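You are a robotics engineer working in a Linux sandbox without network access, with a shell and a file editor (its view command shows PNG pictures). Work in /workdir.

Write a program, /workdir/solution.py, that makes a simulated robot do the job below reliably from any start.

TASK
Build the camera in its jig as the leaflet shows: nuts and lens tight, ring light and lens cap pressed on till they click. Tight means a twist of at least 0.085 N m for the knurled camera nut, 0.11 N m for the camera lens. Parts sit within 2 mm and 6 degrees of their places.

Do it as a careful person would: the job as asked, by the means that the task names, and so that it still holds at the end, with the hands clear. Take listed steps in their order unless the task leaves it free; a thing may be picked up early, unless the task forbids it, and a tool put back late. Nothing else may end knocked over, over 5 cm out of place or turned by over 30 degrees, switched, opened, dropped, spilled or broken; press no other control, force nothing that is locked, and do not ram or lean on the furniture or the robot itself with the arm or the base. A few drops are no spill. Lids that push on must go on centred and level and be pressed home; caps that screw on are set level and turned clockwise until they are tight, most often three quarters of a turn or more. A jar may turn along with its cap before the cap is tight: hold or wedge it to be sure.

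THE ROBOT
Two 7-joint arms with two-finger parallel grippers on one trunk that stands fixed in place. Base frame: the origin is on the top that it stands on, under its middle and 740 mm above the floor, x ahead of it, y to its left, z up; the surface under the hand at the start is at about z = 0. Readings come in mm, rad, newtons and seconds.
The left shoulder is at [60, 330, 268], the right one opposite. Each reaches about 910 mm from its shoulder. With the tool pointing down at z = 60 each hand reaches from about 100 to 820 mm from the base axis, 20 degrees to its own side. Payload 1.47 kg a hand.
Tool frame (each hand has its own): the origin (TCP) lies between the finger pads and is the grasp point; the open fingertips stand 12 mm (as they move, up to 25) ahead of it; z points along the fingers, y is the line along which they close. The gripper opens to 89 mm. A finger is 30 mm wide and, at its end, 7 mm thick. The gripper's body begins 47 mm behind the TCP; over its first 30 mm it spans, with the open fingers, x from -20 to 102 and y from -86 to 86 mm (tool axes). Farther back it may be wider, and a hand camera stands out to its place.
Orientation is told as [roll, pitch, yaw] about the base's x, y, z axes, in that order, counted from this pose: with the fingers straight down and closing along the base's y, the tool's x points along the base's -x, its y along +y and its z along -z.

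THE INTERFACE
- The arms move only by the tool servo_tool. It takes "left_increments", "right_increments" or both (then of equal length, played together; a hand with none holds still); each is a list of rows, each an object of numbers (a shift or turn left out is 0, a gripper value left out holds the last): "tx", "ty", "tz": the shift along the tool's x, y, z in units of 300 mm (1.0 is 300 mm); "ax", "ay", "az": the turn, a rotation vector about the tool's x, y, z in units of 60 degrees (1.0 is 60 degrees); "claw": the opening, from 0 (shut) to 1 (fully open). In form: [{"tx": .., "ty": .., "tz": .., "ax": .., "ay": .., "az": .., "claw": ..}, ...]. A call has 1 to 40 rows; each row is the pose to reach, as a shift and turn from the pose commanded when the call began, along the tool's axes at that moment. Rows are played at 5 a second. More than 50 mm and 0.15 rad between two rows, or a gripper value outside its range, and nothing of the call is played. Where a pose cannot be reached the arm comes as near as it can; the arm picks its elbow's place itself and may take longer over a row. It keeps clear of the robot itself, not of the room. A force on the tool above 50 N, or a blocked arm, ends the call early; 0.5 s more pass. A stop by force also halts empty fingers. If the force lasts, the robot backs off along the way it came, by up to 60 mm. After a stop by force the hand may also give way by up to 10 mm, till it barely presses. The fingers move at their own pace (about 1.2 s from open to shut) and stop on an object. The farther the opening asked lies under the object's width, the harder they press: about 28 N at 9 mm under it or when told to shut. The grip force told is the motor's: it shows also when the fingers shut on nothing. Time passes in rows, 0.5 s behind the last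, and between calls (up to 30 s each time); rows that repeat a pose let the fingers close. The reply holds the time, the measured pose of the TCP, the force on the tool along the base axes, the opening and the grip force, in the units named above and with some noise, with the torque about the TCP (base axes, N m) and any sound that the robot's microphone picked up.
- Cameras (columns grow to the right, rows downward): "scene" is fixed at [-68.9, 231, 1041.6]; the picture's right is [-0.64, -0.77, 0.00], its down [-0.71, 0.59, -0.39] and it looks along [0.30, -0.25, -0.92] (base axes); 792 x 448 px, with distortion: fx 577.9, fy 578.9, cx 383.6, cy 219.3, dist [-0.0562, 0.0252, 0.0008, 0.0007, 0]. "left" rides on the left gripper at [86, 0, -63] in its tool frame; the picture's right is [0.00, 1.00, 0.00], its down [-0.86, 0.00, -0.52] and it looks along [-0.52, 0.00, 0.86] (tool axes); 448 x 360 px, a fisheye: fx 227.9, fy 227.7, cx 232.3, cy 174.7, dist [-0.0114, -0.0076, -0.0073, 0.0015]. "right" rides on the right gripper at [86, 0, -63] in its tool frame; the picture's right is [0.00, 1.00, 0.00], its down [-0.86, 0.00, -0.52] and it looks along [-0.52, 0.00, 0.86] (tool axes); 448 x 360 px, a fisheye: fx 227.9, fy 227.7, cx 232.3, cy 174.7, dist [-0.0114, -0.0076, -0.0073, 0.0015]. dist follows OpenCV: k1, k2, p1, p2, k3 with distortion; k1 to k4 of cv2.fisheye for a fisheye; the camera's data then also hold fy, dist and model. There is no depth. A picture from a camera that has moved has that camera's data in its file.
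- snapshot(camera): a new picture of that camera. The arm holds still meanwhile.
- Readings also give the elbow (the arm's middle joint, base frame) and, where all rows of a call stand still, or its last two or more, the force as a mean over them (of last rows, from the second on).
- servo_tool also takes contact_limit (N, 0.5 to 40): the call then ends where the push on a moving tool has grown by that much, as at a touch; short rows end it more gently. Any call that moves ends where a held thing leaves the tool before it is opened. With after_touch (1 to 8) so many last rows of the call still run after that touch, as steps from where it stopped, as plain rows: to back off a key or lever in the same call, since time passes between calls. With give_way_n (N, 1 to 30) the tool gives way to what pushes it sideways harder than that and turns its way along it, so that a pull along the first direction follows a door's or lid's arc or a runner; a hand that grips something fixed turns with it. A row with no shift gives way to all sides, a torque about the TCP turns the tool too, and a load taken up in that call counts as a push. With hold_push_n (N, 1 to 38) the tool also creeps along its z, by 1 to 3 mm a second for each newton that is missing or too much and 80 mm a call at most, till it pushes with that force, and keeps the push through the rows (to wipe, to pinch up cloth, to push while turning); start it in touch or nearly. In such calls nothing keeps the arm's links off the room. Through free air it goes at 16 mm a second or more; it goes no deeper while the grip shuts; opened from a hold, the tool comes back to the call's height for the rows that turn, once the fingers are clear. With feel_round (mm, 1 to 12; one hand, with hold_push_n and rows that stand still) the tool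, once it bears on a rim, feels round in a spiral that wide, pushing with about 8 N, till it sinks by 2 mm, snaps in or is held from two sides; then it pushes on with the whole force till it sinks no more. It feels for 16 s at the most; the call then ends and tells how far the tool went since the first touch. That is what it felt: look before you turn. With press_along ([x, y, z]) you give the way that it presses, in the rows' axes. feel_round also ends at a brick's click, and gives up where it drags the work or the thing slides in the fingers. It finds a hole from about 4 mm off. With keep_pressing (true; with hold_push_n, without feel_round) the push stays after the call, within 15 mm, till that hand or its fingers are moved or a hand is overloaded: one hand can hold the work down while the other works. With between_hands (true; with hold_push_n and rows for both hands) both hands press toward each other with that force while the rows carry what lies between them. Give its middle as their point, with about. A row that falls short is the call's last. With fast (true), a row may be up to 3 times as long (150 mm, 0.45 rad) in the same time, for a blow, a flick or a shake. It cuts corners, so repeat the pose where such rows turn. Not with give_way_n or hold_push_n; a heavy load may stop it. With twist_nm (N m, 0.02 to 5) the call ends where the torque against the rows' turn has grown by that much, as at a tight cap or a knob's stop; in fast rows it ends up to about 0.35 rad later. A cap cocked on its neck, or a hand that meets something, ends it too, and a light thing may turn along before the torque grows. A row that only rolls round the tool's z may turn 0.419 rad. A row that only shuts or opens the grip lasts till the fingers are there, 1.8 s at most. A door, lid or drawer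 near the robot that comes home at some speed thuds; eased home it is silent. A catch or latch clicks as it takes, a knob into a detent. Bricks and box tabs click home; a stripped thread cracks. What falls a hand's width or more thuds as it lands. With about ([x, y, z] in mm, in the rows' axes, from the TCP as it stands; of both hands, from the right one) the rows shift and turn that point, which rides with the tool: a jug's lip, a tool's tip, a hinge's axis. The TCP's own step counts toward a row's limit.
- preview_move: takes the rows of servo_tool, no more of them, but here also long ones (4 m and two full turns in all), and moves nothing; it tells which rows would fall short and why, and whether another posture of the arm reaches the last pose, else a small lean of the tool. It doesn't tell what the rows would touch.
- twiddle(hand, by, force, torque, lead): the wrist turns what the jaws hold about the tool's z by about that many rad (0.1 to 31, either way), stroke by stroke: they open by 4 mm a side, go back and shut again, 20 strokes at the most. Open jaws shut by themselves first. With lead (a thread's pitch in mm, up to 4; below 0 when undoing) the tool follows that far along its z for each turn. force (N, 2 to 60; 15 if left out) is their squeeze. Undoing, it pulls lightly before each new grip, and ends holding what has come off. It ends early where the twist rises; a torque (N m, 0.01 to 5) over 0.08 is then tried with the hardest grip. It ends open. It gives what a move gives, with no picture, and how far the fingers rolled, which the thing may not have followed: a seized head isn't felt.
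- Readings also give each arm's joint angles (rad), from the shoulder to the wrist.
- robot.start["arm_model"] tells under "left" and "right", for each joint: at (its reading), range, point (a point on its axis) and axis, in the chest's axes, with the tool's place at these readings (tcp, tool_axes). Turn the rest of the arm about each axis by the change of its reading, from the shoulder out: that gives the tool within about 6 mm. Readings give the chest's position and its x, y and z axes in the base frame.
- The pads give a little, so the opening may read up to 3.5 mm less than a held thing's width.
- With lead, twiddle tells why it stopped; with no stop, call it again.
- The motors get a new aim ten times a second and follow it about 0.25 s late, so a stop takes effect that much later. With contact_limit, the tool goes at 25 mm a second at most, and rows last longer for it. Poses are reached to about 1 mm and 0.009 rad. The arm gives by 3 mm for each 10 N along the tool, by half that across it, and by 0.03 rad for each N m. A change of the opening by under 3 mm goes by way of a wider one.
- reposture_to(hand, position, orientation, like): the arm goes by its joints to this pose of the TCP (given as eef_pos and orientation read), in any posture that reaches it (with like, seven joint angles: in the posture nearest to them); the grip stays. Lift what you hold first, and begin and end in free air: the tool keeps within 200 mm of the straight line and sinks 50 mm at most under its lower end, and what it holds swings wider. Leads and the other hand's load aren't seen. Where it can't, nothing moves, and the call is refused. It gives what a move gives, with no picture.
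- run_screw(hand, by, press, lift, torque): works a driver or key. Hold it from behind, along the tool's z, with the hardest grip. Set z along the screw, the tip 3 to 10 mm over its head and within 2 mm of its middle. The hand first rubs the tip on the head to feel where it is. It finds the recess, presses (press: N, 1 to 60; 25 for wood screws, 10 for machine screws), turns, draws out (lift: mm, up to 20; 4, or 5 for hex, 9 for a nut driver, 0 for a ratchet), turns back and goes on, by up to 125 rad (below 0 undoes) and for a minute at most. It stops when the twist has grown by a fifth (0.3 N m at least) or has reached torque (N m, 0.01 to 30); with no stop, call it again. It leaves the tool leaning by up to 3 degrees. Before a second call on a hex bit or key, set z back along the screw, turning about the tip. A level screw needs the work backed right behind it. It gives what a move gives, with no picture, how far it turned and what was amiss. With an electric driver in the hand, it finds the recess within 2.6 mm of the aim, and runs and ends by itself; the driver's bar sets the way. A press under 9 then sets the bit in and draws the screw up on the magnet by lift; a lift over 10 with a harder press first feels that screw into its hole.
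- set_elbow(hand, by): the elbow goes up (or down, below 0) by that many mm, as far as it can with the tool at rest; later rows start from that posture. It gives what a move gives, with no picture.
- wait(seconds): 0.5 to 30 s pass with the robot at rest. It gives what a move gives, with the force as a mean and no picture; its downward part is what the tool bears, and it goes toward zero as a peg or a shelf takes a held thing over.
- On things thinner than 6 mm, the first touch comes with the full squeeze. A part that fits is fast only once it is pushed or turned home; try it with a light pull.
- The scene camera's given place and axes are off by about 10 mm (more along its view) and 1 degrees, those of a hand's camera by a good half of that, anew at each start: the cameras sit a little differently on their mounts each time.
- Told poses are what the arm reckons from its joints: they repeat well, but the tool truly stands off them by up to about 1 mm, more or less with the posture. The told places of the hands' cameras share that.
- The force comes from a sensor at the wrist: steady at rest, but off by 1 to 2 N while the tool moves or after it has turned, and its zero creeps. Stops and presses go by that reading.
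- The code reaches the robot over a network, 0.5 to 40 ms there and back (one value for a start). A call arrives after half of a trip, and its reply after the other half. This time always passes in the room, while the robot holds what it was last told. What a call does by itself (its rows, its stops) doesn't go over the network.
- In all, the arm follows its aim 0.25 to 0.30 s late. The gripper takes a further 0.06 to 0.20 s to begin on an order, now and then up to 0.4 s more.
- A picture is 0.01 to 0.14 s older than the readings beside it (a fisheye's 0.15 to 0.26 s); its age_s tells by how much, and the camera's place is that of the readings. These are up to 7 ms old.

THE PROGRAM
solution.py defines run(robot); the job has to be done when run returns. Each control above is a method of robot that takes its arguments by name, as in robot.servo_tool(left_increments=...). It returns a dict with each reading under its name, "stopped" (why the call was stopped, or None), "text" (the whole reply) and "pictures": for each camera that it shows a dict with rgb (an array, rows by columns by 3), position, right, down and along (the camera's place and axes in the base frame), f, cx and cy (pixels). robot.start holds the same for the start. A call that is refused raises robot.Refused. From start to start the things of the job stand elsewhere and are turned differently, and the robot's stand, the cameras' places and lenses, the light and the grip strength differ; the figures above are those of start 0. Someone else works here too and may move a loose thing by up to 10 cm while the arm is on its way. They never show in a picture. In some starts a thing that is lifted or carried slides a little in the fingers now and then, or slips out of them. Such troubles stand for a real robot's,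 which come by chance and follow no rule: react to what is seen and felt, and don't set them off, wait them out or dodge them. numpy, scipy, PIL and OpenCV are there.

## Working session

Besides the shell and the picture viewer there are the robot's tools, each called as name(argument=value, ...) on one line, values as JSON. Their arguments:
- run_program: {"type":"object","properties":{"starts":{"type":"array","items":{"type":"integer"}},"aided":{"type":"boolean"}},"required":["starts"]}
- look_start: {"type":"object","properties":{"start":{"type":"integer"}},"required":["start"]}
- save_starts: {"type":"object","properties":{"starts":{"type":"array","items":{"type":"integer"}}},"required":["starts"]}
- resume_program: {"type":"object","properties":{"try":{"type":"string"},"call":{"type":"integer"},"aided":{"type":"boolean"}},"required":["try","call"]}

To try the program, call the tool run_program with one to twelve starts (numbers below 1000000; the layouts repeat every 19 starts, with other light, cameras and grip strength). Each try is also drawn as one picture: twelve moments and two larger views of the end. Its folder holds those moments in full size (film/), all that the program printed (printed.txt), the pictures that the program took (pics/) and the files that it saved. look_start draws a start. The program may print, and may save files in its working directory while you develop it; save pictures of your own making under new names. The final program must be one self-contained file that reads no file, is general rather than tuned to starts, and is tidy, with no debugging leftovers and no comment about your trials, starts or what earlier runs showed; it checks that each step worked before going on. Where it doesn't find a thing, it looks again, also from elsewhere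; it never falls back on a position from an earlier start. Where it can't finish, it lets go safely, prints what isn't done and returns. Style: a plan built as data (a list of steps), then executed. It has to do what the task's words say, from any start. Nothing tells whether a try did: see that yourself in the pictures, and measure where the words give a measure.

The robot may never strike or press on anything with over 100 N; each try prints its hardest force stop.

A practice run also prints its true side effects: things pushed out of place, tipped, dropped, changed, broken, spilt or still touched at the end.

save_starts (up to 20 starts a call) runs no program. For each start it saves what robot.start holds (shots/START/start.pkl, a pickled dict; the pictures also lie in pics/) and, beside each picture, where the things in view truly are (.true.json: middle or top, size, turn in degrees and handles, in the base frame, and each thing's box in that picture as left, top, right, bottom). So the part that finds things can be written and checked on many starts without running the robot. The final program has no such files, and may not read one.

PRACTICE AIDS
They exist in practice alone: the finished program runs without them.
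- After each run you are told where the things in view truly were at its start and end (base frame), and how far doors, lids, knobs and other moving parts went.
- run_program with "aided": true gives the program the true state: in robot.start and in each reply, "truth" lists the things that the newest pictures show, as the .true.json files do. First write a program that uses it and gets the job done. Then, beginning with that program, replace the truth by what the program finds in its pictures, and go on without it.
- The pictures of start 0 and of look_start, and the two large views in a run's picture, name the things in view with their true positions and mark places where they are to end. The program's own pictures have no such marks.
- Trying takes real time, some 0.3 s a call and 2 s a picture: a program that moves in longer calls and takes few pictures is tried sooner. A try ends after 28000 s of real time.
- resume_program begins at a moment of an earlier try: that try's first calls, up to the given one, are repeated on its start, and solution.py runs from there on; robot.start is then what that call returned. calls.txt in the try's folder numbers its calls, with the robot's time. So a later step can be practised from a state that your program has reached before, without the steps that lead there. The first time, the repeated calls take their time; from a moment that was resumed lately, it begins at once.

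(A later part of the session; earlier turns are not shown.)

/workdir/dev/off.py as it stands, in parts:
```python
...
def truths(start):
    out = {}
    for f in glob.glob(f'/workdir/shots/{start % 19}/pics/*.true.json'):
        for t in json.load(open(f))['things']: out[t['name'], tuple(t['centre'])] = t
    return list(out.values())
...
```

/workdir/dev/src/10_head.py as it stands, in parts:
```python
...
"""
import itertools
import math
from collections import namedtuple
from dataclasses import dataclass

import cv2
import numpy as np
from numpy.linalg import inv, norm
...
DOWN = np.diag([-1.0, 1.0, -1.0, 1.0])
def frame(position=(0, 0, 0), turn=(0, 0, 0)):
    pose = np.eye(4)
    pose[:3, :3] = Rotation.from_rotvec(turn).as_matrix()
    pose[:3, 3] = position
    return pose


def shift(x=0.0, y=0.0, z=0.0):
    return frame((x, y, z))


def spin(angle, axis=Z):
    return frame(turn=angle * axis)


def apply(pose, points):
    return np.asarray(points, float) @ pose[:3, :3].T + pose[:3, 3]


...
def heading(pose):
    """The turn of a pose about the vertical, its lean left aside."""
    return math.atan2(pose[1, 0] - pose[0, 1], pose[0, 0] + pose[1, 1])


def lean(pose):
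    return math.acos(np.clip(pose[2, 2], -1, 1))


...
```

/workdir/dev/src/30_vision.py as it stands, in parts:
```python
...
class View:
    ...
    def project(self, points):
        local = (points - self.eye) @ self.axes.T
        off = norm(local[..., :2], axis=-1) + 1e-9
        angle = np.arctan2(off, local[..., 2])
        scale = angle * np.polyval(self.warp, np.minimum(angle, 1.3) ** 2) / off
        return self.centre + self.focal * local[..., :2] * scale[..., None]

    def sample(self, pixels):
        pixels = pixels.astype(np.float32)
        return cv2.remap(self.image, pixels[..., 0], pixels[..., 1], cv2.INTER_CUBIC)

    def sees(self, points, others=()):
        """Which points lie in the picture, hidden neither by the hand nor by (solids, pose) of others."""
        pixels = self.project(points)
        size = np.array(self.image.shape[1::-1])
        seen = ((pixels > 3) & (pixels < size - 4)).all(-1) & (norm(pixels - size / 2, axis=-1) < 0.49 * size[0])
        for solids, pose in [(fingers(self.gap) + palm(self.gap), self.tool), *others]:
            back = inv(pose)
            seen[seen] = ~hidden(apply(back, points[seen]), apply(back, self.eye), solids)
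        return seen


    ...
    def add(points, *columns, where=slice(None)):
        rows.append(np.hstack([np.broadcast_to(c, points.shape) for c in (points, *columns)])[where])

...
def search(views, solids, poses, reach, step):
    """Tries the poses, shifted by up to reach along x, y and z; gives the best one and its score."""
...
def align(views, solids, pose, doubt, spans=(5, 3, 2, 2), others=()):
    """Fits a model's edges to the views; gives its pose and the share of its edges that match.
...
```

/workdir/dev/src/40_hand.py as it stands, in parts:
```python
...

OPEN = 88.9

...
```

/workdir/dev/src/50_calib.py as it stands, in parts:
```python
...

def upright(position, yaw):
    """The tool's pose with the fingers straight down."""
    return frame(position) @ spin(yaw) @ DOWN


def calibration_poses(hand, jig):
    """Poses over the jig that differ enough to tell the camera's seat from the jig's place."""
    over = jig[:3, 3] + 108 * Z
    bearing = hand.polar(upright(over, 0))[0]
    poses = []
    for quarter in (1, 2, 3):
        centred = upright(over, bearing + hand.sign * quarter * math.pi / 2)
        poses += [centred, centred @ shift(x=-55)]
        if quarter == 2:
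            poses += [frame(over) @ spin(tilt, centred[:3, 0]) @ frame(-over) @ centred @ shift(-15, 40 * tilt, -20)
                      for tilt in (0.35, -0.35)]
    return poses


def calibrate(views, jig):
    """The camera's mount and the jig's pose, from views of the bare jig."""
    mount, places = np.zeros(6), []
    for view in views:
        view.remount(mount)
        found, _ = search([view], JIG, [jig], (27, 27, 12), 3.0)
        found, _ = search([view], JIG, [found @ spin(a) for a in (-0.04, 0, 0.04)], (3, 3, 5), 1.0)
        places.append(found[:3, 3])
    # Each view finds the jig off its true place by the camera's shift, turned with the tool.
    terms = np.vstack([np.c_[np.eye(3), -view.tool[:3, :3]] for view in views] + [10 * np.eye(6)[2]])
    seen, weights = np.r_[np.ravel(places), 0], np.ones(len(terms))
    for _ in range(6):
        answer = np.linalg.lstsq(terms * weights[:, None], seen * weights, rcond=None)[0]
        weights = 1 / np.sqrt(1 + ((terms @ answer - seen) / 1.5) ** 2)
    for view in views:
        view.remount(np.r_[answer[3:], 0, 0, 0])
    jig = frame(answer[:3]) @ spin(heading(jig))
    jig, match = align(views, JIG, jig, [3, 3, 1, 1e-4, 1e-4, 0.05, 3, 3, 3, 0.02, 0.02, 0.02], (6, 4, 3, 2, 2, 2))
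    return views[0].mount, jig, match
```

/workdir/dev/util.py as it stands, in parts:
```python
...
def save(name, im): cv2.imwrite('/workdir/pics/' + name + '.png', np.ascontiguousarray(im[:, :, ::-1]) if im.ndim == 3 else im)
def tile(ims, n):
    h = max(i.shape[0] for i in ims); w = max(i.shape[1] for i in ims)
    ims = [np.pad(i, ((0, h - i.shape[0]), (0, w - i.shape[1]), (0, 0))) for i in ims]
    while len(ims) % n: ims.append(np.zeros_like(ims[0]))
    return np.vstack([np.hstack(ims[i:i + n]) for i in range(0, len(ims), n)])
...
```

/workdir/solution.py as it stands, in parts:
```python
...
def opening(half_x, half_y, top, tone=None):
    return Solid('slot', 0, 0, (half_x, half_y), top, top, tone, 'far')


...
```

```bash
cd /workdir/dev; mkdir -p old/v2; cp src/*.py old/v2/; 
python3 - <<'EOF'
s = open('src/10_head.py').read()
s = s.replace("""import itertools
import math
from collections import namedtuple
from dataclasses import dataclass
""", """import itertools
import math
import re
from collections import namedtuple
from dataclasses import dataclass, replace
from functools import cached_property, lru_cache
""")
s = s.replace('''def apply(pose, points):''', '''def upright(position, yaw):
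    """The tool's pose with the fingers straight down."""
    return frame(position) @ spin(yaw) @ DOWN


def apply(pose, points):''')
open('src/10_head.py', 'w').write(s)
EOF
cat > src/20_shapes.py <<'EOF'
# ---------------------------------------------------------------- shapes

# An upright box, rod or opening. 'tone' is the way its colour differs from what lies round it (None:
# any way); 'edges' names those that pictures show well: its outline along the 'top' rim, the 'foot'
# and the 'sides', and the 'crease' of the top rim that faces the camera.
Solid = namedtuple('Solid', 'shape x y half bottom top tone edges')

OUTLINE, RIM = 'top foot sides', 'top crease'
BRIGHT, DARK, PAPER = (1, 1, 1), (-1, -1, -1), (1, 0.8, 0.5)
BRASS, ORANGE, RED = (0.7, 0.2, -1), (1, -0.4, -1), (0.6, -1, -1)
GREEN, BLUE = (-1, 0.2, -0.6), (-1, -0.6, 0.8)
MIDDLE, STUDS, POSTS = (0, 0), ((19, -19), (-19, 19)), ((19, 19), (-19, -19))
STUD_TOP = 78.0
OPEN = 88.9


def box(half_x, half_y, bottom, top, tone=None, edges='', at=MIDDLE):
    return Solid('box', *at, (half_x, half_y), bottom, top, tone, edges)


def rod(radius, bottom, top, tone=None, edges='', at=MIDDLE):
    return Solid('rod', *at, (radius, radius), bottom, top, tone, edges)


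def hole(radius, top, tone=DARK, at=MIDDLE):
    return rod(radius, top, top, tone, 'top', at)


def moved(solids, x, y, z):
    return [s._replace(x=s.x + x, y=s.y + y, bottom=s.bottom + z, top=s.top + z) for s in solids]


def skin(solids, pitch):
    """Points all over the faces of solids, at most pitch apart."""
    points = []
    for solid in (solid for solid in solids if solid.top > solid.bottom):
        spans = [(-half, half) for half in solid.half] + [(solid.bottom, solid.top)]
        axes = [np.linspace(low, high, 2 + int((high - low) / pitch)) for low, high in spans]
        for across in range(3):
            faces = [axis[[0, -1]] if k == across else axis for k, axis in enumerate(axes)]
            grid = np.stack(np.meshgrid(*faces), -1).reshape(-1, 3)
            if solid.shape == 'rod':
                grid[:, :2] /= np.maximum(norm(grid[:, :2], axis=1) / solid.half[0], 1)[:, None]
            points.append(grid + [solid.x, solid.y, 0])
    return np.vstack(points)


def fingertip(gap):
    """How far the fingertips stand ahead of the TCP: they swing on links 55 mm long."""
    return math.sqrt(55 ** 2 - (gap / 2 - 9) ** 2) - 30


def fingers(gap):
    """The fingers in the tool frame."""
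    tip, inner = fingertip(gap), gap / 2
    return [box(half_x, half_y, tip - 40, tip - short, at=(0, side * (inner + out)))
            for half_x, half_y, short, out in ((15.6, 3.4, 0, 3.4), (11, 3, 6, 9.5)) for side in (1, -1)]


def palm(gap):
    """The finger links, the gripper's body and the wrist in the tool frame."""
    tip, inner = fingertip(gap), gap / 2
    solids = [box(21, 50, -62, -47), box(38, 52, -150, -62), rod(43, -290, -150)]
    for side in (1, -1):
        solids += [box(15, 13, tip - 75, tip - 38, at=(0, side * (inner + 14))),
                   box(8, 12, tip - 85, tip - 50, at=(0, side * min(inner + 38, 74)))]
    return solids


HAND_CAMERA = [box(17, 16, -88, -47, at=(86, 0)), box(22, 8, -120, -75, at=(58, 0))]

# Where a part is gripped: its width there, the heights between which the pads can bear on it, the
# height that the fingertips best reach down to, how many ways round it can be gripped, and the
# height that the fingertips have to stay above.
Grip = namedtuple('Grip', 'width low high bite ways floor', defaults=(24, -99))


@dataclass(eq=False)
class Part:
    """A kind of thing; its frame lies in the middle of its underside."""
    name: str
    solids: list
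    sides: int = 0       # how many times a turn it looks the same; 0 if it is round
    rings: list = ()     # how it looks from above: inner radius, outer radius, colour against the table's
    grip: Grip = None
    rolls: bool = False  # whether it can lie on its side

    @property
    def height(self):
        return max(solid.top for solid in self.solids)

    @property
    def radius(self):
        return max(self.solids[0].half)

    @cached_property
    def points(self):
        return skin(self.solids, 0.7).astype(np.float32)

    @cached_property
    def outline(self):
        return skin(self.solids, 4.0)


@dataclass(eq=False)
class Thing:
    part: Part
    pose: np.ndarray

    @property
    def middle(self):
        return apply(self.pose, self.part.height / 2 * Z)

    @property
    def lying(self):
        return lean(self.pose) > 1


def tray(name, ribs, pins):
    solids = [box(115, 92, 0, 5), box(115, 92, 9, 9, None, 'top'), box(5.5, 29, 5, 5, BRASS, 'top', (-103, 0))]
    for side in (1, -1):
        solids += [box(1.5, 92, 5, 9, at=(side * 113.5, 0)), box(115, 1.5, 5, 9, at=(0, side * 90.5))]
    solids += ribs + [rod(2, 5, 11, DARK, 'top', at) for at in pins]
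    return Part(name, solids, 1, [(60, 88, (1.13, 1.05, 0.99))])


def board(tone):
    return [box(24, 24, 0, 1.6, tone, OUTLINE)] + [hole(2.5, 1.6, None, at) for at in STUDS]


BARE = (1.03, 1.0, 0.98)
ARM_FOOT = Part('arm', [rod(66, 0, 12), rod(50, 0, 300)])
MAST = Part('mast', [rod(48, 0, 45), box(35, 22, 45, 100, at=(25, 0)), rod(16, 0, 500)])
BACK = ([box(29.2, 29.2, 16, 27.4, DARK, 'top'), box(25.7, 25.7, 27, 31)]
        + [rod(3, 31, 35, BRIGHT, RIM, at) for at in POSTS]
        + [rod(4.5, 31, 35, BRASS, RIM, at) for at in STUDS]
        + [rod(1.9, 35, STUD_TOP, None, 'sides', at) for at in STUDS])
NEST = [box(54.2, 67.3, 0, 15.5, None, RIM), box(35.2, 35.2, 16, 22.5, BRASS, 'top')]
JIG = Part('jig', NEST + BACK, 2, [(0, 22, (0.46, 0.42, 0.40)), (42, 52, (1.4, 1.27, 1.17))])
BOARD_TRAY = tray('board tray', [box(2, 16, 5, 15, at=(x, y)) for x in (49, 75) for y in (44, -44)],
                  ((-66, 43), (-66, -12)))
OPTICS_TRAY = tray('optics tray', [box(2, 16, 5, 15, DARK, OUTLINE, (x, 42)) for x in (52, 76)],
                   ((-73.5, 7), (-73.5, 51)))
LEAFLET = Part('leaflet', [box(146, 210, -4, 0, PAPER, OUTLINE, (146, 0))], 1)
LEAFLET_LEAN = spin(-math.radians(65), Y)

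POWER_BOARD = Part(
    'power board', board(BLUE) + [box(6, 6, 1.6, 8)] + [rod(4, 1.6, 12, at=at) for at in ((14, 4), (-14, -4))], 2,
    [(0, 21, (0.56, 0.60, 0.80))], Grip(48, 0, 1.6, -2.2, 4))
SENSOR_BOARD = Part(
    'sensor board', board(GREEN) + [box(8, 9, 1.6, 4)] + [box(2.5, 9, 1.6, 6, at=(x, 0)) for x in (18, -18)], 2,
    [(14, 22, (0.72, 0.86, 0.66))], Grip(48, 0, 1.6, -2.5, 4))
SPACER = Part(
    'spacer', [rod(5.9, 0, 16, DARK, OUTLINE), hole(3, 16)], 0,
    [(0, 4.5, (0.40, 0.38, 0.37)), (12, 15, BARE)], Grip(12, 0, 16, 6), rolls=True)
SHELL = Part(
    'shell', [box(29, 29, 0, 34, BLUE, OUTLINE), box(26, 26, 34, 34, DARK, 'top')], 4,
    [(0, 27, (0.48, 0.49, 0.55))], Grip(58, 0, 34, 15, 4))
PLATE = Part(
    'front plate', [box(29, 29, 0, 5.8, None, RIM), rod(12.7, 5.8, 12.8), hole(10.9, 12.8, None)]
    + [hole(2.5, 5.8, DARK, at) for at in STUDS], 2,
    [(0, 5, (0.6, 0.55, 0.52)), (15, 26, (1.5, 1.35, 1.25))], Grip(25.4, 6, 13, 7.2, floor=7))
NUT = Part(
    'nut', [rod(7, 0, 14.8, BRASS, OUTLINE), hole(2.2, 14.8)], 0,
    [(0, 5.5, (1.3, 0.98, 0.48)), (13, 16, BARE)], Grip(14, 0, 15, 5.5), rolls=True)
FILTER = Part(
    'infrared filter', [rod(9.9, 0, 12, RED, OUTLINE + ' crease'), hole(7.4, 12, (-1, 0, 0))], 0,
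    [(6, 10, (0.85, 0.55, 0.52)), (16, 19, BARE)], Grip(20, 0, 12, 6), rolls=True)
LENS = Part(
    'lens', [rod(16.5, 0, 25, DARK, OUTLINE), rod(12.6, 25, 49.5, DARK, 'top sides')], 0,
    [(0, 13, (0.35, 0.33, 0.31))], Grip(33, 0, 25, 16), rolls=True)
RING = Part(
    'ring light', [rod(27, 0, 12.3, BRIGHT, RIM), hole(24.8, 12.3), hole(16, 12.3, BRIGHT), hole(13.1, 12.3)], 0,
    [(17, 24, (1.02, 0.86, 0.59))], Grip(54, 0, 12, 3))
CAP = Part(
    'lens cap', [rod(15.8, 0, 11.8, ORANGE, OUTLINE + ' crease')], 0,
    [(0, 12, (1.72, 0.79, 0.44))], Grip(32, 0, 12, 3))


# ---------------------------------------------------------------- the plan

# A step brings a part down at a place on the camera back, from the height at which its underside
# first meets the build ('entry') to the one at which it sits ('seat'); 'finish' makes it fast.
Step = namedtuple('Step', 'part at entry seat finish', defaults=(None,))
# A thread: the travel that it takes up, its pitch, the twist that counts as tight (N m), and the
# height on the part that the fingertips reach down to while they turn it.
Thread = namedtuple('Thread', 'travel pitch tight bite')
# A press fit: the gap between the fingertips that press it on till it clicks.
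Click = namedtuple('Click', 'gap')

PLAN = [
    Step(POWER_BOARD, MIDDLE, STUD_TOP, 35.0),
    Step(SPACER, STUDS[0], STUD_TOP, 36.6),
    Step(SPACER, STUDS[1], STUD_TOP, 36.6),
    Step(SENSOR_BOARD, MIDDLE, STUD_TOP, 52.6),
    Step(SHELL, MIDDLE, STUD_TOP, 28.0),
    Step(PLATE, MIDDLE, STUD_TOP, 62.0),
    Step(NUT, STUDS[0], STUD_TOP, 68.0, Thread(4.5, 0.7, 0.085, 10.0)),
    Step(NUT, STUDS[1], STUD_TOP, 68.0, Thread(4.5, 0.7, 0.085, 10.0)),
    Step(FILTER, MIDDLE, 75.0, 71.0),
    Step(LENS, MIDDLE, 83.0, 68.0, Thread(2.3, 0.8, 0.11, 18.5)),
    Step(RING, MIDDLE, 118.0, 94.0, Click(36.0)),
    Step(CAP, MIDDLE, 118.0, 110.0, Click(10.0)),
]


EOF
python3 - <<'EOF'
s = open('/workdir/dev/src/30_vision.py').read()
s = s.replace('''        """Which points lie in the picture, hidden neither by the hand nor by (solids, pose) of others."""''',
 '''        """Which points lie in the picture, hidden neither by the hand nor by other things."""''')
s = s.replace("""        for solids, pose in [(fingers(self.gap) + palm(self.gap), self.tool), *others]:
""", """        hand = fingers(self.gap) + palm(self.gap), self.tool
        for solids, pose in [hand] + [(thing.part.solids, thing.pose) for thing in others]:
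""")
open('/workdir/dev/src/30_vision.py', 'w').write(s)
EOF
cat > src/35_find.py <<'EOF'
# ---------------------------------------------------------------- finding things

FIELD = np.array([[-20.0, 760.0], [-680.0, 680.0]])  # the stretch of table that is mapped, in x and y


class Overhead:
    """The table as seen from straight above, pieced together from views; bare table has the colour 1."""
    CELL = 2.0

    def __init__(self, views, others):
        x, y = (np.arange(low, high, self.CELL) for low, high in FIELD)
        self.places = np.stack(np.meshgrid(x, y, 10.0, indexing='ij'), -1)[:, :, 0]
        coarse = self.places[::2, ::2]
        total, cover = 1e-4, 1e-4
        for view in views:
            seen = view.sees(coarse.reshape(-1, 3), others).reshape(coarse.shape[:2])
            weight = cv2.erode(seen * (400 / norm(coarse - view.eye, axis=2)) ** 8, None)
            weight = cv2.resize(weight, (len(y), len(x)))[..., None]
            table = np.median(view.image[20:230:3, 90:360:3], axis=(0, 1))
            total, cover = total + weight * view.sample(view.project(self.places)) / table, cover + weight
        self.colour = np.maximum(total / cover, 0.05).astype(np.float32)

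    def unlike(self, inner, outer, colour):
        """For each place, how far the mean colour in a ring round it is from this one, in hue and in brightness."""
        steps = np.arange(-(outer // self.CELL), outer // self.CELL + 1) * self.CELL
        distance = np.hypot(*np.meshgrid(steps, steps))
        ring = ((distance >= inner) & (distance <= outer)).astype(np.float32)
        ratio = np.log(cv2.filter2D(self.colour, -1, ring / ring.sum()) / colour)
        return ratio.std(2) / 0.06, ratio.mean(2) / 0.22

    def spots(self, part):
        """The places that look most like the part, the likeliest first."""
        doubt = sum(np.hypot(*self.unlike(*ring)) for ring in part.rings) / len(part.rings)
        size = 2 * int(part.radius / self.CELL) + 1
        best = (doubt == cv2.erode(doubt, np.ones((size, size)))) & (doubt < 2.6)
        return self.places[best][np.argsort(doubt[best])] * [1, 1, 0]

    def oddities(self):
        """The places that are too colourful or too bright for bare table."""
        hue, brightness = self.unlike(0, 3, BARE)
        return self.places[(hue > 2.5) | (brightness > 1.5)]


def nearest_views(views, place, others, count):
    seeing = [view for view in views if view.sees(np.array([place + 15 * Z]), others)[0]]
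    return sorted(seeing, key=lambda view: norm(view.eye - place))[:count]


def turns(period, radius, step):
    count = math.ceil(period * radius / (2 * step))
    return [spin(period * k / count) for k in range(count)]


def locate(views, part, place, others=()):
    """The pose of a thing that stands or lies near the place, and how well it matches."""
    step = float(np.clip(part.radius / 9, 2, 8))
    reach, rise = (4 * step, 8) if part.grip else (0.45 * part.radius, 0)

    def fit(stances):
        poses = [frame(place + rise * Z) @ stance for stance in stances]
        pose, _ = search(views, part.solids, poses, (reach, reach, rise), step)
        return refine(views, part, pose, step, others)

    pose, match = fit(turns(2 * math.pi / part.sides, part.radius, step) if part.sides else [np.eye(4)])
    if part.rolls and match < 0.7:
        on_its_side = shift(z=part.radius) @ spin(math.pi / 2, Y) @ shift(z=-part.height / 2)
        lying = fit([turn @ on_its_side for turn in turns(2 * math.pi, max(part.height / 2, 2 * step), step)])
        if lying[1] > match + 0.08:
            return lying
    return pose, match


def refine(views, part, pose, slack, others=()):
    """Improves a pose that is right to within slack. A broad part may lean on something."""
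    lying, turn = lean(pose) > 1, slack / part.radius
    middle = frame(apply(pose, part.height / 2 * Z))

    def fit(start, changes, tilt):
        poses = [middle @ change @ inv(middle) @ start for change in changes]
        best, _ = search(views, part.solids, poses, (slack, slack, slack if part.grip else 0), slack / 2)
        doubt = [2, 2, 2 if part.grip else 1e-3, tilt, tilt, 0.05 if part.sides else 1e-4]
        return align(views, part.solids, best, doubt, (3, 2, 2), others)

    swings = [spin(angle) for angle in ((-turn, 0, turn) if part.sides or lying else (0,))]
    if lying:
        return fit(pose, swings, 0.1)
    level = fit(frame(pose[:3, 3]) @ spin(heading(pose)), swings, 1e-4)
    if not part.grip or part.radius < 15:
        return level
    tilts = [frame(turn=(x, y, 0)) for x, y in itertools.product((-0.24, -0.12, 0, 0.12, 0.24), repeat=2)]
    leaning = fit(level[0], tilts, 0.1)
    return leaning if lean(leaning[0]) > 0.045 and leaning[1] > level[1] + 0.04 else level


def find_leaflet(views, jig, others):
    """The leaflet, which leans somewhere behind the jig, and how well it matches."""
    poses = [frame(jig[:3, 3] + 200 * X) @ spin(angle) @ LEAFLET_LEAN for angle in np.arange(-4, 5) * 0.07]
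    views = sorted(views, key=lambda view: norm(view.eye - poses[0][:3, 3] + 80 * X))[:8]
    pose, _ = search(views, LEAFLET.solids, poses, (130, 200, 0), 10.0)
    pose, _ = search(views, LEAFLET.solids, [pose @ inv(LEAFLET_LEAN) @ spin(angle) @ LEAFLET_LEAN
                                             for angle in np.arange(-2, 3) * 0.02], (12, 12, 0), 3.0)
    return align(views, LEAFLET.solids, pose, [3, 3, 3, 0.02, 0.02, 0.02], (4, 3, 2), others)


EOF
cat > src/36_bench.py <<'EOF'
# ---------------------------------------------------------------- what stands on the table

class Bench:
    """The things on the table, as far as they have been seen."""

    def __init__(self, shoulders):
        self.robot = [Thing(ARM_FOOT, shift(x, y)) for x, y, _ in shoulders] + [Thing(MAST, np.eye(4))]
        self.jig = None      # with all that has been built in it
        self.loose = []
        self.clutter = np.zeros((0, 3))

    @property
    def things(self):
        return self.robot + [self.jig] + self.loose

    def besides(self, thing):
        return [other for other in self.things if other is not thing]

    def taken(self, place):
        """Whether a known thing, other than one that parts may rest on, fills this place."""
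        for thing in self.things:
            x, y, _ = apply(inv(thing.pose), place + 10 * Z)
            for solid in thing.part.solids:
                if solid.top > (16 if thing is self.jig else 0 if thing.part.grip else 10):
                    offset = np.abs([x - solid.x, y - solid.y])
                    if (norm(offset) < solid.half[0] + 3 if solid.shape == 'rod' else (offset < np.add(solid.half, 3)).all()):
                        return True
        return False

    def find(self, views, overhead, part):
        """Looks for one more thing of this kind."""
        spots = [spot for spot in overhead.spots(part) if not part.grip or not self.taken(spot)]
        best, best_match = None, 0.42 if part.grip else 0.25
        for spot in spots[:4]:
            near = nearest_views(views, spot, self.things if part.grip else self.robot, 4 if part.grip else 6)
            if near:
                pose, match = locate(near, part, spot, self.besides(None))
                thing = Thing(part, pose)
                if match > best_match and not (part.grip and self.taken(thing.middle)):
                    best, best_match = thing, match + 0.1
                if best_match > 0.7:
                    break
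        if best:
            self.loose.append(best)

    def chart(self, views, parts):
        """Finds the leaflet, the trays and these parts afresh, the large before the small."""
        self.loose = []
        pose, match = find_leaflet(views, self.jig.pose, self.robot)
        if match > 0.12:
            self.loose.append(Thing(LEAFLET, pose))
        overhead = Overhead(views, self.robot + self.loose)
        for part in sorted([OPTICS_TRAY, BOARD_TRAY, *parts], key=lambda part: -part.radius):
            self.find(views, overhead, part)
        odd = overhead.oddities()
        for thing in self.things:
            if thing.part.grip:
                odd = odd[norm((odd - thing.middle)[:, :2], axis=1) > 1.5 * thing.part.radius + thing.part.height / 2]
        self.clutter = odd + 5 * Z


@lru_cache
def hand_points(gap, tip_gap):
    """Points on the fingers, set to gap but reaching as deep as at tip_gap, and on the rest of the hand."""
    deeper = (fingertip(tip_gap) - fingertip(gap)) * Z
    return skin(fingers(gap), 2.5) + deeper, skin(palm(gap) + HAND_CAMERA, 9.0)


class Relief:
    """How high things stand over each square millimetre of the table."""
    SIZE = (FIELD[:, 1] - FIELD[:, 0]).astype(int)

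    def __init__(self, bench, without=None):
        self.known = np.zeros(self.SIZE, np.float32)
        for thing in bench.besides(without):
            points = apply(thing.pose, thing.part.points)
            # Higher up, the robot keeps clear of itself.
            heights = np.minimum(points[:, 2], 105) if thing in bench.robot else points[:, 2]
            np.maximum.at(self.known, self.cells(points), heights.astype(np.float32))
        self.all = self.known.copy()
        cells = self.cells(bench.clutter)
        self.all[cells] = np.maximum(self.all[cells], bench.clutter[:, 2])
        self.grown = {}

    def cells(self, points):
        return tuple(np.clip(np.rint(points[:, :2] - FIELD[:, 0]).astype(int), 0, self.SIZE - 1).T)

    def clearance(self, points, margin):
        """How far the points stand above all that lies within the margin of them."""
        if margin not in self.grown:
            disc = cv2.getStructuringElement(cv2.MORPH_ELLIPSE, (2 * margin + 1,) * 2)
            self.grown[margin] = cv2.dilate(self.all if margin > 1 else self.known, disc)
        return float((points[:, 2] - self.grown[margin][self.cells(points)]).min())

    def crowding(self, tool, width):
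        """What it costs to bring the hand down to the pose, open for this width: the less room, the more."""
        tips, body = (apply(tool, points) for points in hand_points(width + PLAY, width))
        for margin, cost in ((6, 0.0), (3, 0.4), (1, 1.2)):
            if self.clearance(tips, margin) > 1 and self.clearance(body, 12 if margin == 6 else 6) > 4:
                return cost
        return math.inf

    def free_spots(self, radius):
        """Places, 25 mm apart, with level ground or tray floor all round."""
        rough = (cv2.morphologyEx(self.all, cv2.MORPH_GRADIENT, np.ones((3, 3))) > 1) | (self.all > 7)
        room = cv2.distanceTransform((~rough).astype(np.uint8), cv2.DIST_L2, 5)
        cells = np.argwhere(room[::25, ::25] > radius) * 25
        return np.c_[cells + FIELD[:, 0], self.all[tuple(cells.T)]]


EOF
sed -i 's/^OPEN = 88.9$/OPEN = 88.9  # the gap between the open fingers\nPLAY = 8.0   # how much wider than a part they are set to go round it/' src/20_shapes.py
sed -i '/^OPEN = 88.9$/,+2d' src/40_hand.py
python3 - <<'EOF'
s = open('/workdir/dev/src/50_calib.py').read()
a = s.index('def upright'); b = s.index('def calibration_poses')
s = s[:a] + s[b:]
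s = s.replace('[view], JIG,', '[view], JIG.solids,').replace('align(views, JIG, jig', 'align(views, JIG.solids, jig')
open('/workdir/dev/src/50_calib.py', 'w').write(s)
EOF
cat > t3.py <<'EOF'
exec(open('/workdir/dev/off.py').read())
NAMES = {JIG:'camera jig', LEAFLET:'camera leaflet', OPTICS_TRAY:'camera optics tray', BOARD_TRAY:'camera board tray', SHELL:'camera shell', POWER_BOARD:'power board', SENSOR_BOARD:'sensor board', RING:'ring light', CAP:'lens cap', LENS:'camera lens', FILTER:'infrared filter', NUT:'knurled camera nut', PLATE:'front plate', SPACER:'board spacer'}
_locate = locate; tries = []
def locate(views, part, place, others=()):
    t0 = time.time(); r = _locate(views, part, place, others); tries.append((part, place, r, time.time() - t0)); return r
_fl = find_leaflet
def find_leaflet(*a):
    t0 = time.time(); r = _fl(*a); tries.append((LEAFLET, None, r, time.time() - t0)); return r
ims = []
for run in sys.argv[1:]:
    s = int(run.split('start')[1]); V = views(run, 'survey')[:18]; T = truths(s); tries.clear()
    B = Bench([(60, 330, 268), (60, -330, 268)])
    B.jig = Thing(JIG, shift(*[t for t in T if t['name'] == 'camera back'][0]['centre'][:2]))
    t0 = time.time(); B.chart(V, [st.part for st in PLAN]); print('==', run, round(time.time() - t0, 1))
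    for part, name in NAMES.items():
        tr = [t for t in T if t['name'] == name]; out = []
        for p, place, (pose, m), dt in tries:
            if p is part:
                c = apply(pose, part.height / 2 * Z) + (96 * X if part is LEAFLET else 0)
                d = min([norm(c[:2] - t['centre'][:2]) for t in tr] or [-1])
                out.append(('*' if any(t.pose is pose for t in B.loose) else '') + f'{m:.2f}(d{d:.1f} z{pose[2,3]:.1f} t{math.degrees(lean(pose)):.0f}' + (f' h{math.degrees(heading(pose)):.0f}' if not part.grip else '') + f' {dt:.0f}s)')
        if out or part is not JIG: print(f'{part.name:16s}', ' '.join(out))
    R = Relief(B); O = Overhead(V, B.robot + B.loose[:1])
    im = cv2.resize((O.colour * 128).clip(0, 255).astype(np.uint8), R.known.shape[::-1])
    im[cv2.morphologyEx(R.known, cv2.MORPH_GRADIENT, np.ones((2, 2))) > 3.5] = (255, 0, 255); im[R.all > R.known] = (0, 255, 255)
    ims.append(cv2.resize(im[::-1, ::-1], None, fx=.7, fy=.7, interpolation=cv2.INTER_AREA))
save('a', tile(ims, 2))
EOF
python3 t3.py 022_start1 022_start3 022_start13 022_start14
```

```text
== 022_start1 86.7
leaflet          *1.00(d1.9 z5.6 t60 h1 4s)
optics tray      0.16(d33.0 z0.0 t0 h17 5s) *0.49(d0.4 z-0.0 t0 h0 4s) 0.48(d411.8 z-0.0 t0 h-2 5s) 0.23(d531.3 z-0.0 t0 h-121 1s)
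board tray       0.26(d389.0 z0.0 t0 h7 5s) *0.56(d411.5 z-0.0 t0 h0 4s) 0.60(d0.8 z-0.0 t0 h-2 4s) 0.59(d788.5 z-0.0 t0 h90 1s)
shell            *0.87(d1.0 z5.4 t0 2s)
power board      *0.88(d0.9 z14.3 t0 4s)
sensor board     *0.46(d8.4 z13.9 t18 3s) 0.43(d350.0 z7.1 t0 4s) 0.49(d502.1 z0.8 t0 3s) 0.39(d484.9 z9.0 t15 3s)
ring light       0.21(d257.5 z-1.2 t0 2s) *0.82(d0.6 z4.4 t0 2s)
lens cap         *0.83(d0.4 z4.2 t0 1s)
lens             *0.70(d0.4 z3.4 t0 1s)
infrared filter  *0.75(d0.5 z-0.8 t0 0s)
nut              *0.82(d0.4 z-0.5 t0 0s) *0.79(d0.5 z-0.0 t0 0s)
front plate      *0.88(d0.6 z8.5 t5 2s)
spacer           *0.73(d0.3 z1.0 t0 0s) *0.73(d0.2 z0.1 t0 0s)
== 022_start3 43.2
leaflet          *0.74(d0.8 z2.2 t62 h0 2s)
optics tray      *0.58(d1.2 z-0.0 t0 h-0 3s) 0.65(d532.9 z-0.0 t0 h-90 0s) 0.29(d1013.8 z0.0 t0 h-123 1s) 0.12(d826.9 z0.0 t0 h145 1s)
board tray       *0.66(d409.1 z-0.0 t0 h-0 3s)
shell            *0.71(d0.4 z2.7 t0 1s)
power board      *0.75(d0.9 z14.0 t0 2s)
sensor board     *0.43(d8.5 z11.6 t0 2s) 0.47(d344.4 z1.0 t0 2s) 0.24(d563.8 z19.4 t0 2s) 0.39(d620.2 z-0.2 t17 2s)
ring light       0.23(d198.9 z-3.0 t0 1s) *0.75(d0.7 z-1.0 t0 1s)
lens cap         *0.85(d1.6 z-4.7 t0 1s)
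lens             *0.62(d1.8 z-0.5 t0 3s)
infrared filter  *0.66(d0.8 z4.1 t0 1s)
nut              *0.64(d0.9 z-1.8 t0 1s) 0.32(d208.7 z-3.8 t0 1s) 0.31(d250.3 z-2.5 t0 1s) 0.42(d287.0 z-4.2 t0 1s) *0.76(d112.3 z2.3 t96 1s)
front plate      0.18(d580.1 z0.7 t0 0s) *0.63(d3.4 z2.9 t7 1s)
spacer           *0.70(d1.2 z0.6 t0 0s) *0.88(d1.3 z-0.2 t0 0s)
== 022_start13 54.0
leaflet          *0.68(d-1.0 z3.1 t62 h-1 1s)
optics tray      0.41(d4.8 z-0.0 t0 h180 3s) *0.56(d399.8 z0.0 t0 h3 3s) 0.33(d300.4 z-0.0 t0 h1 2s) 0.22(d736.3 z-0.0 t0 h-90 3s)
board tray       0.50(d399.1 z-0.0 t0 h180 2s) *0.69(d0.5 z0.0 t0 h3 2s)
shell            0.33(d21.4 z0.3 t0 1s) 0.39(d12.0 z1.3 t0 1s) 0.14(d546.3 z1.8 t0 1s) 0.27(d165.6 z-1.8 t0 1s)
power board      *0.80(d0.4 z14.5 t0 2s)
sensor board     *0.64(d0.8 z15.4 t0 2s)
ring light       *0.87(d0.6 z-1.4 t0 1s)
lens cap         *0.82(d0.7 z-3.2 t0 1s)
lens             *0.67(d1.1 z-1.6 t0 3s)
infrared filter  *0.74(d0.5 z9.4 t100 1s)
nut              *0.78(d1.0 z-1.8 t0 0s) *0.76(d0.6 z2.8 t0 0s)
front plate      *0.83(d0.6 z-1.5 t0 1s)
spacer           *0.62(d0.4 z1.7 t0 1s) 0.40(d376.0 z-5.1 t0 1s) 0.37(d385.6 z-4.0 t0 1s) *0.65(d342.4 z7.9 t89 0s)
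== 022_start14 70.9
leaflet          *0.75(d7.8 z4.3 t61 h-3 1s)
optics tray      *0.38(d0.2 z-0.0 t0 h1 3s) 0.40(d408.3 z-0.0 t0 h0 3s) 0.09(d907.9 z-0.0 t0 h137 3s) 0.43(d289.8 z-0.0 t0 h177 3s)
board tray       *0.45(d-1.0 z-0.0 t0 h0 2s) 0.53(d-1.0 z-0.0 t0 h0 2s) 0.04(d-1.0 z-0.0 t0 h-155 2s) 0.47(d-1.0 z-0.0 t0 h176 2s)
shell            *0.79(d0.8 z0.6 t0 1s)
power board      *0.73(d1.0 z10.8 t0 2s)
sensor board     *0.45(d7.5 z10.8 t0 2s) 0.41(d343.5 z1.4 t0 2s) 0.25(d565.0 z-9.2 t12 2s) 0.15(d588.8 z-1.6 t0 2s)
ring light       *0.64(d1.1 z-1.9 t0 1s)
lens cap         *0.74(d0.5 z-2.3 t0 1s)
lens             *0.66(d1.8 z3.3 t0 3s)
infrared filter  *0.77(d0.9 z-0.6 t0 0s)
nut              *0.76(d0.5 z-1.5 t0 0s) *0.76(d0.9 z3.7 t0 0s)
front plate      *0.71(d0.7 z-0.7 t0 2s)
spacer           *0.80(d1.4 z-1.5 t0 0s) *0.63(d0.7 z-1.0 t0 1s)
```

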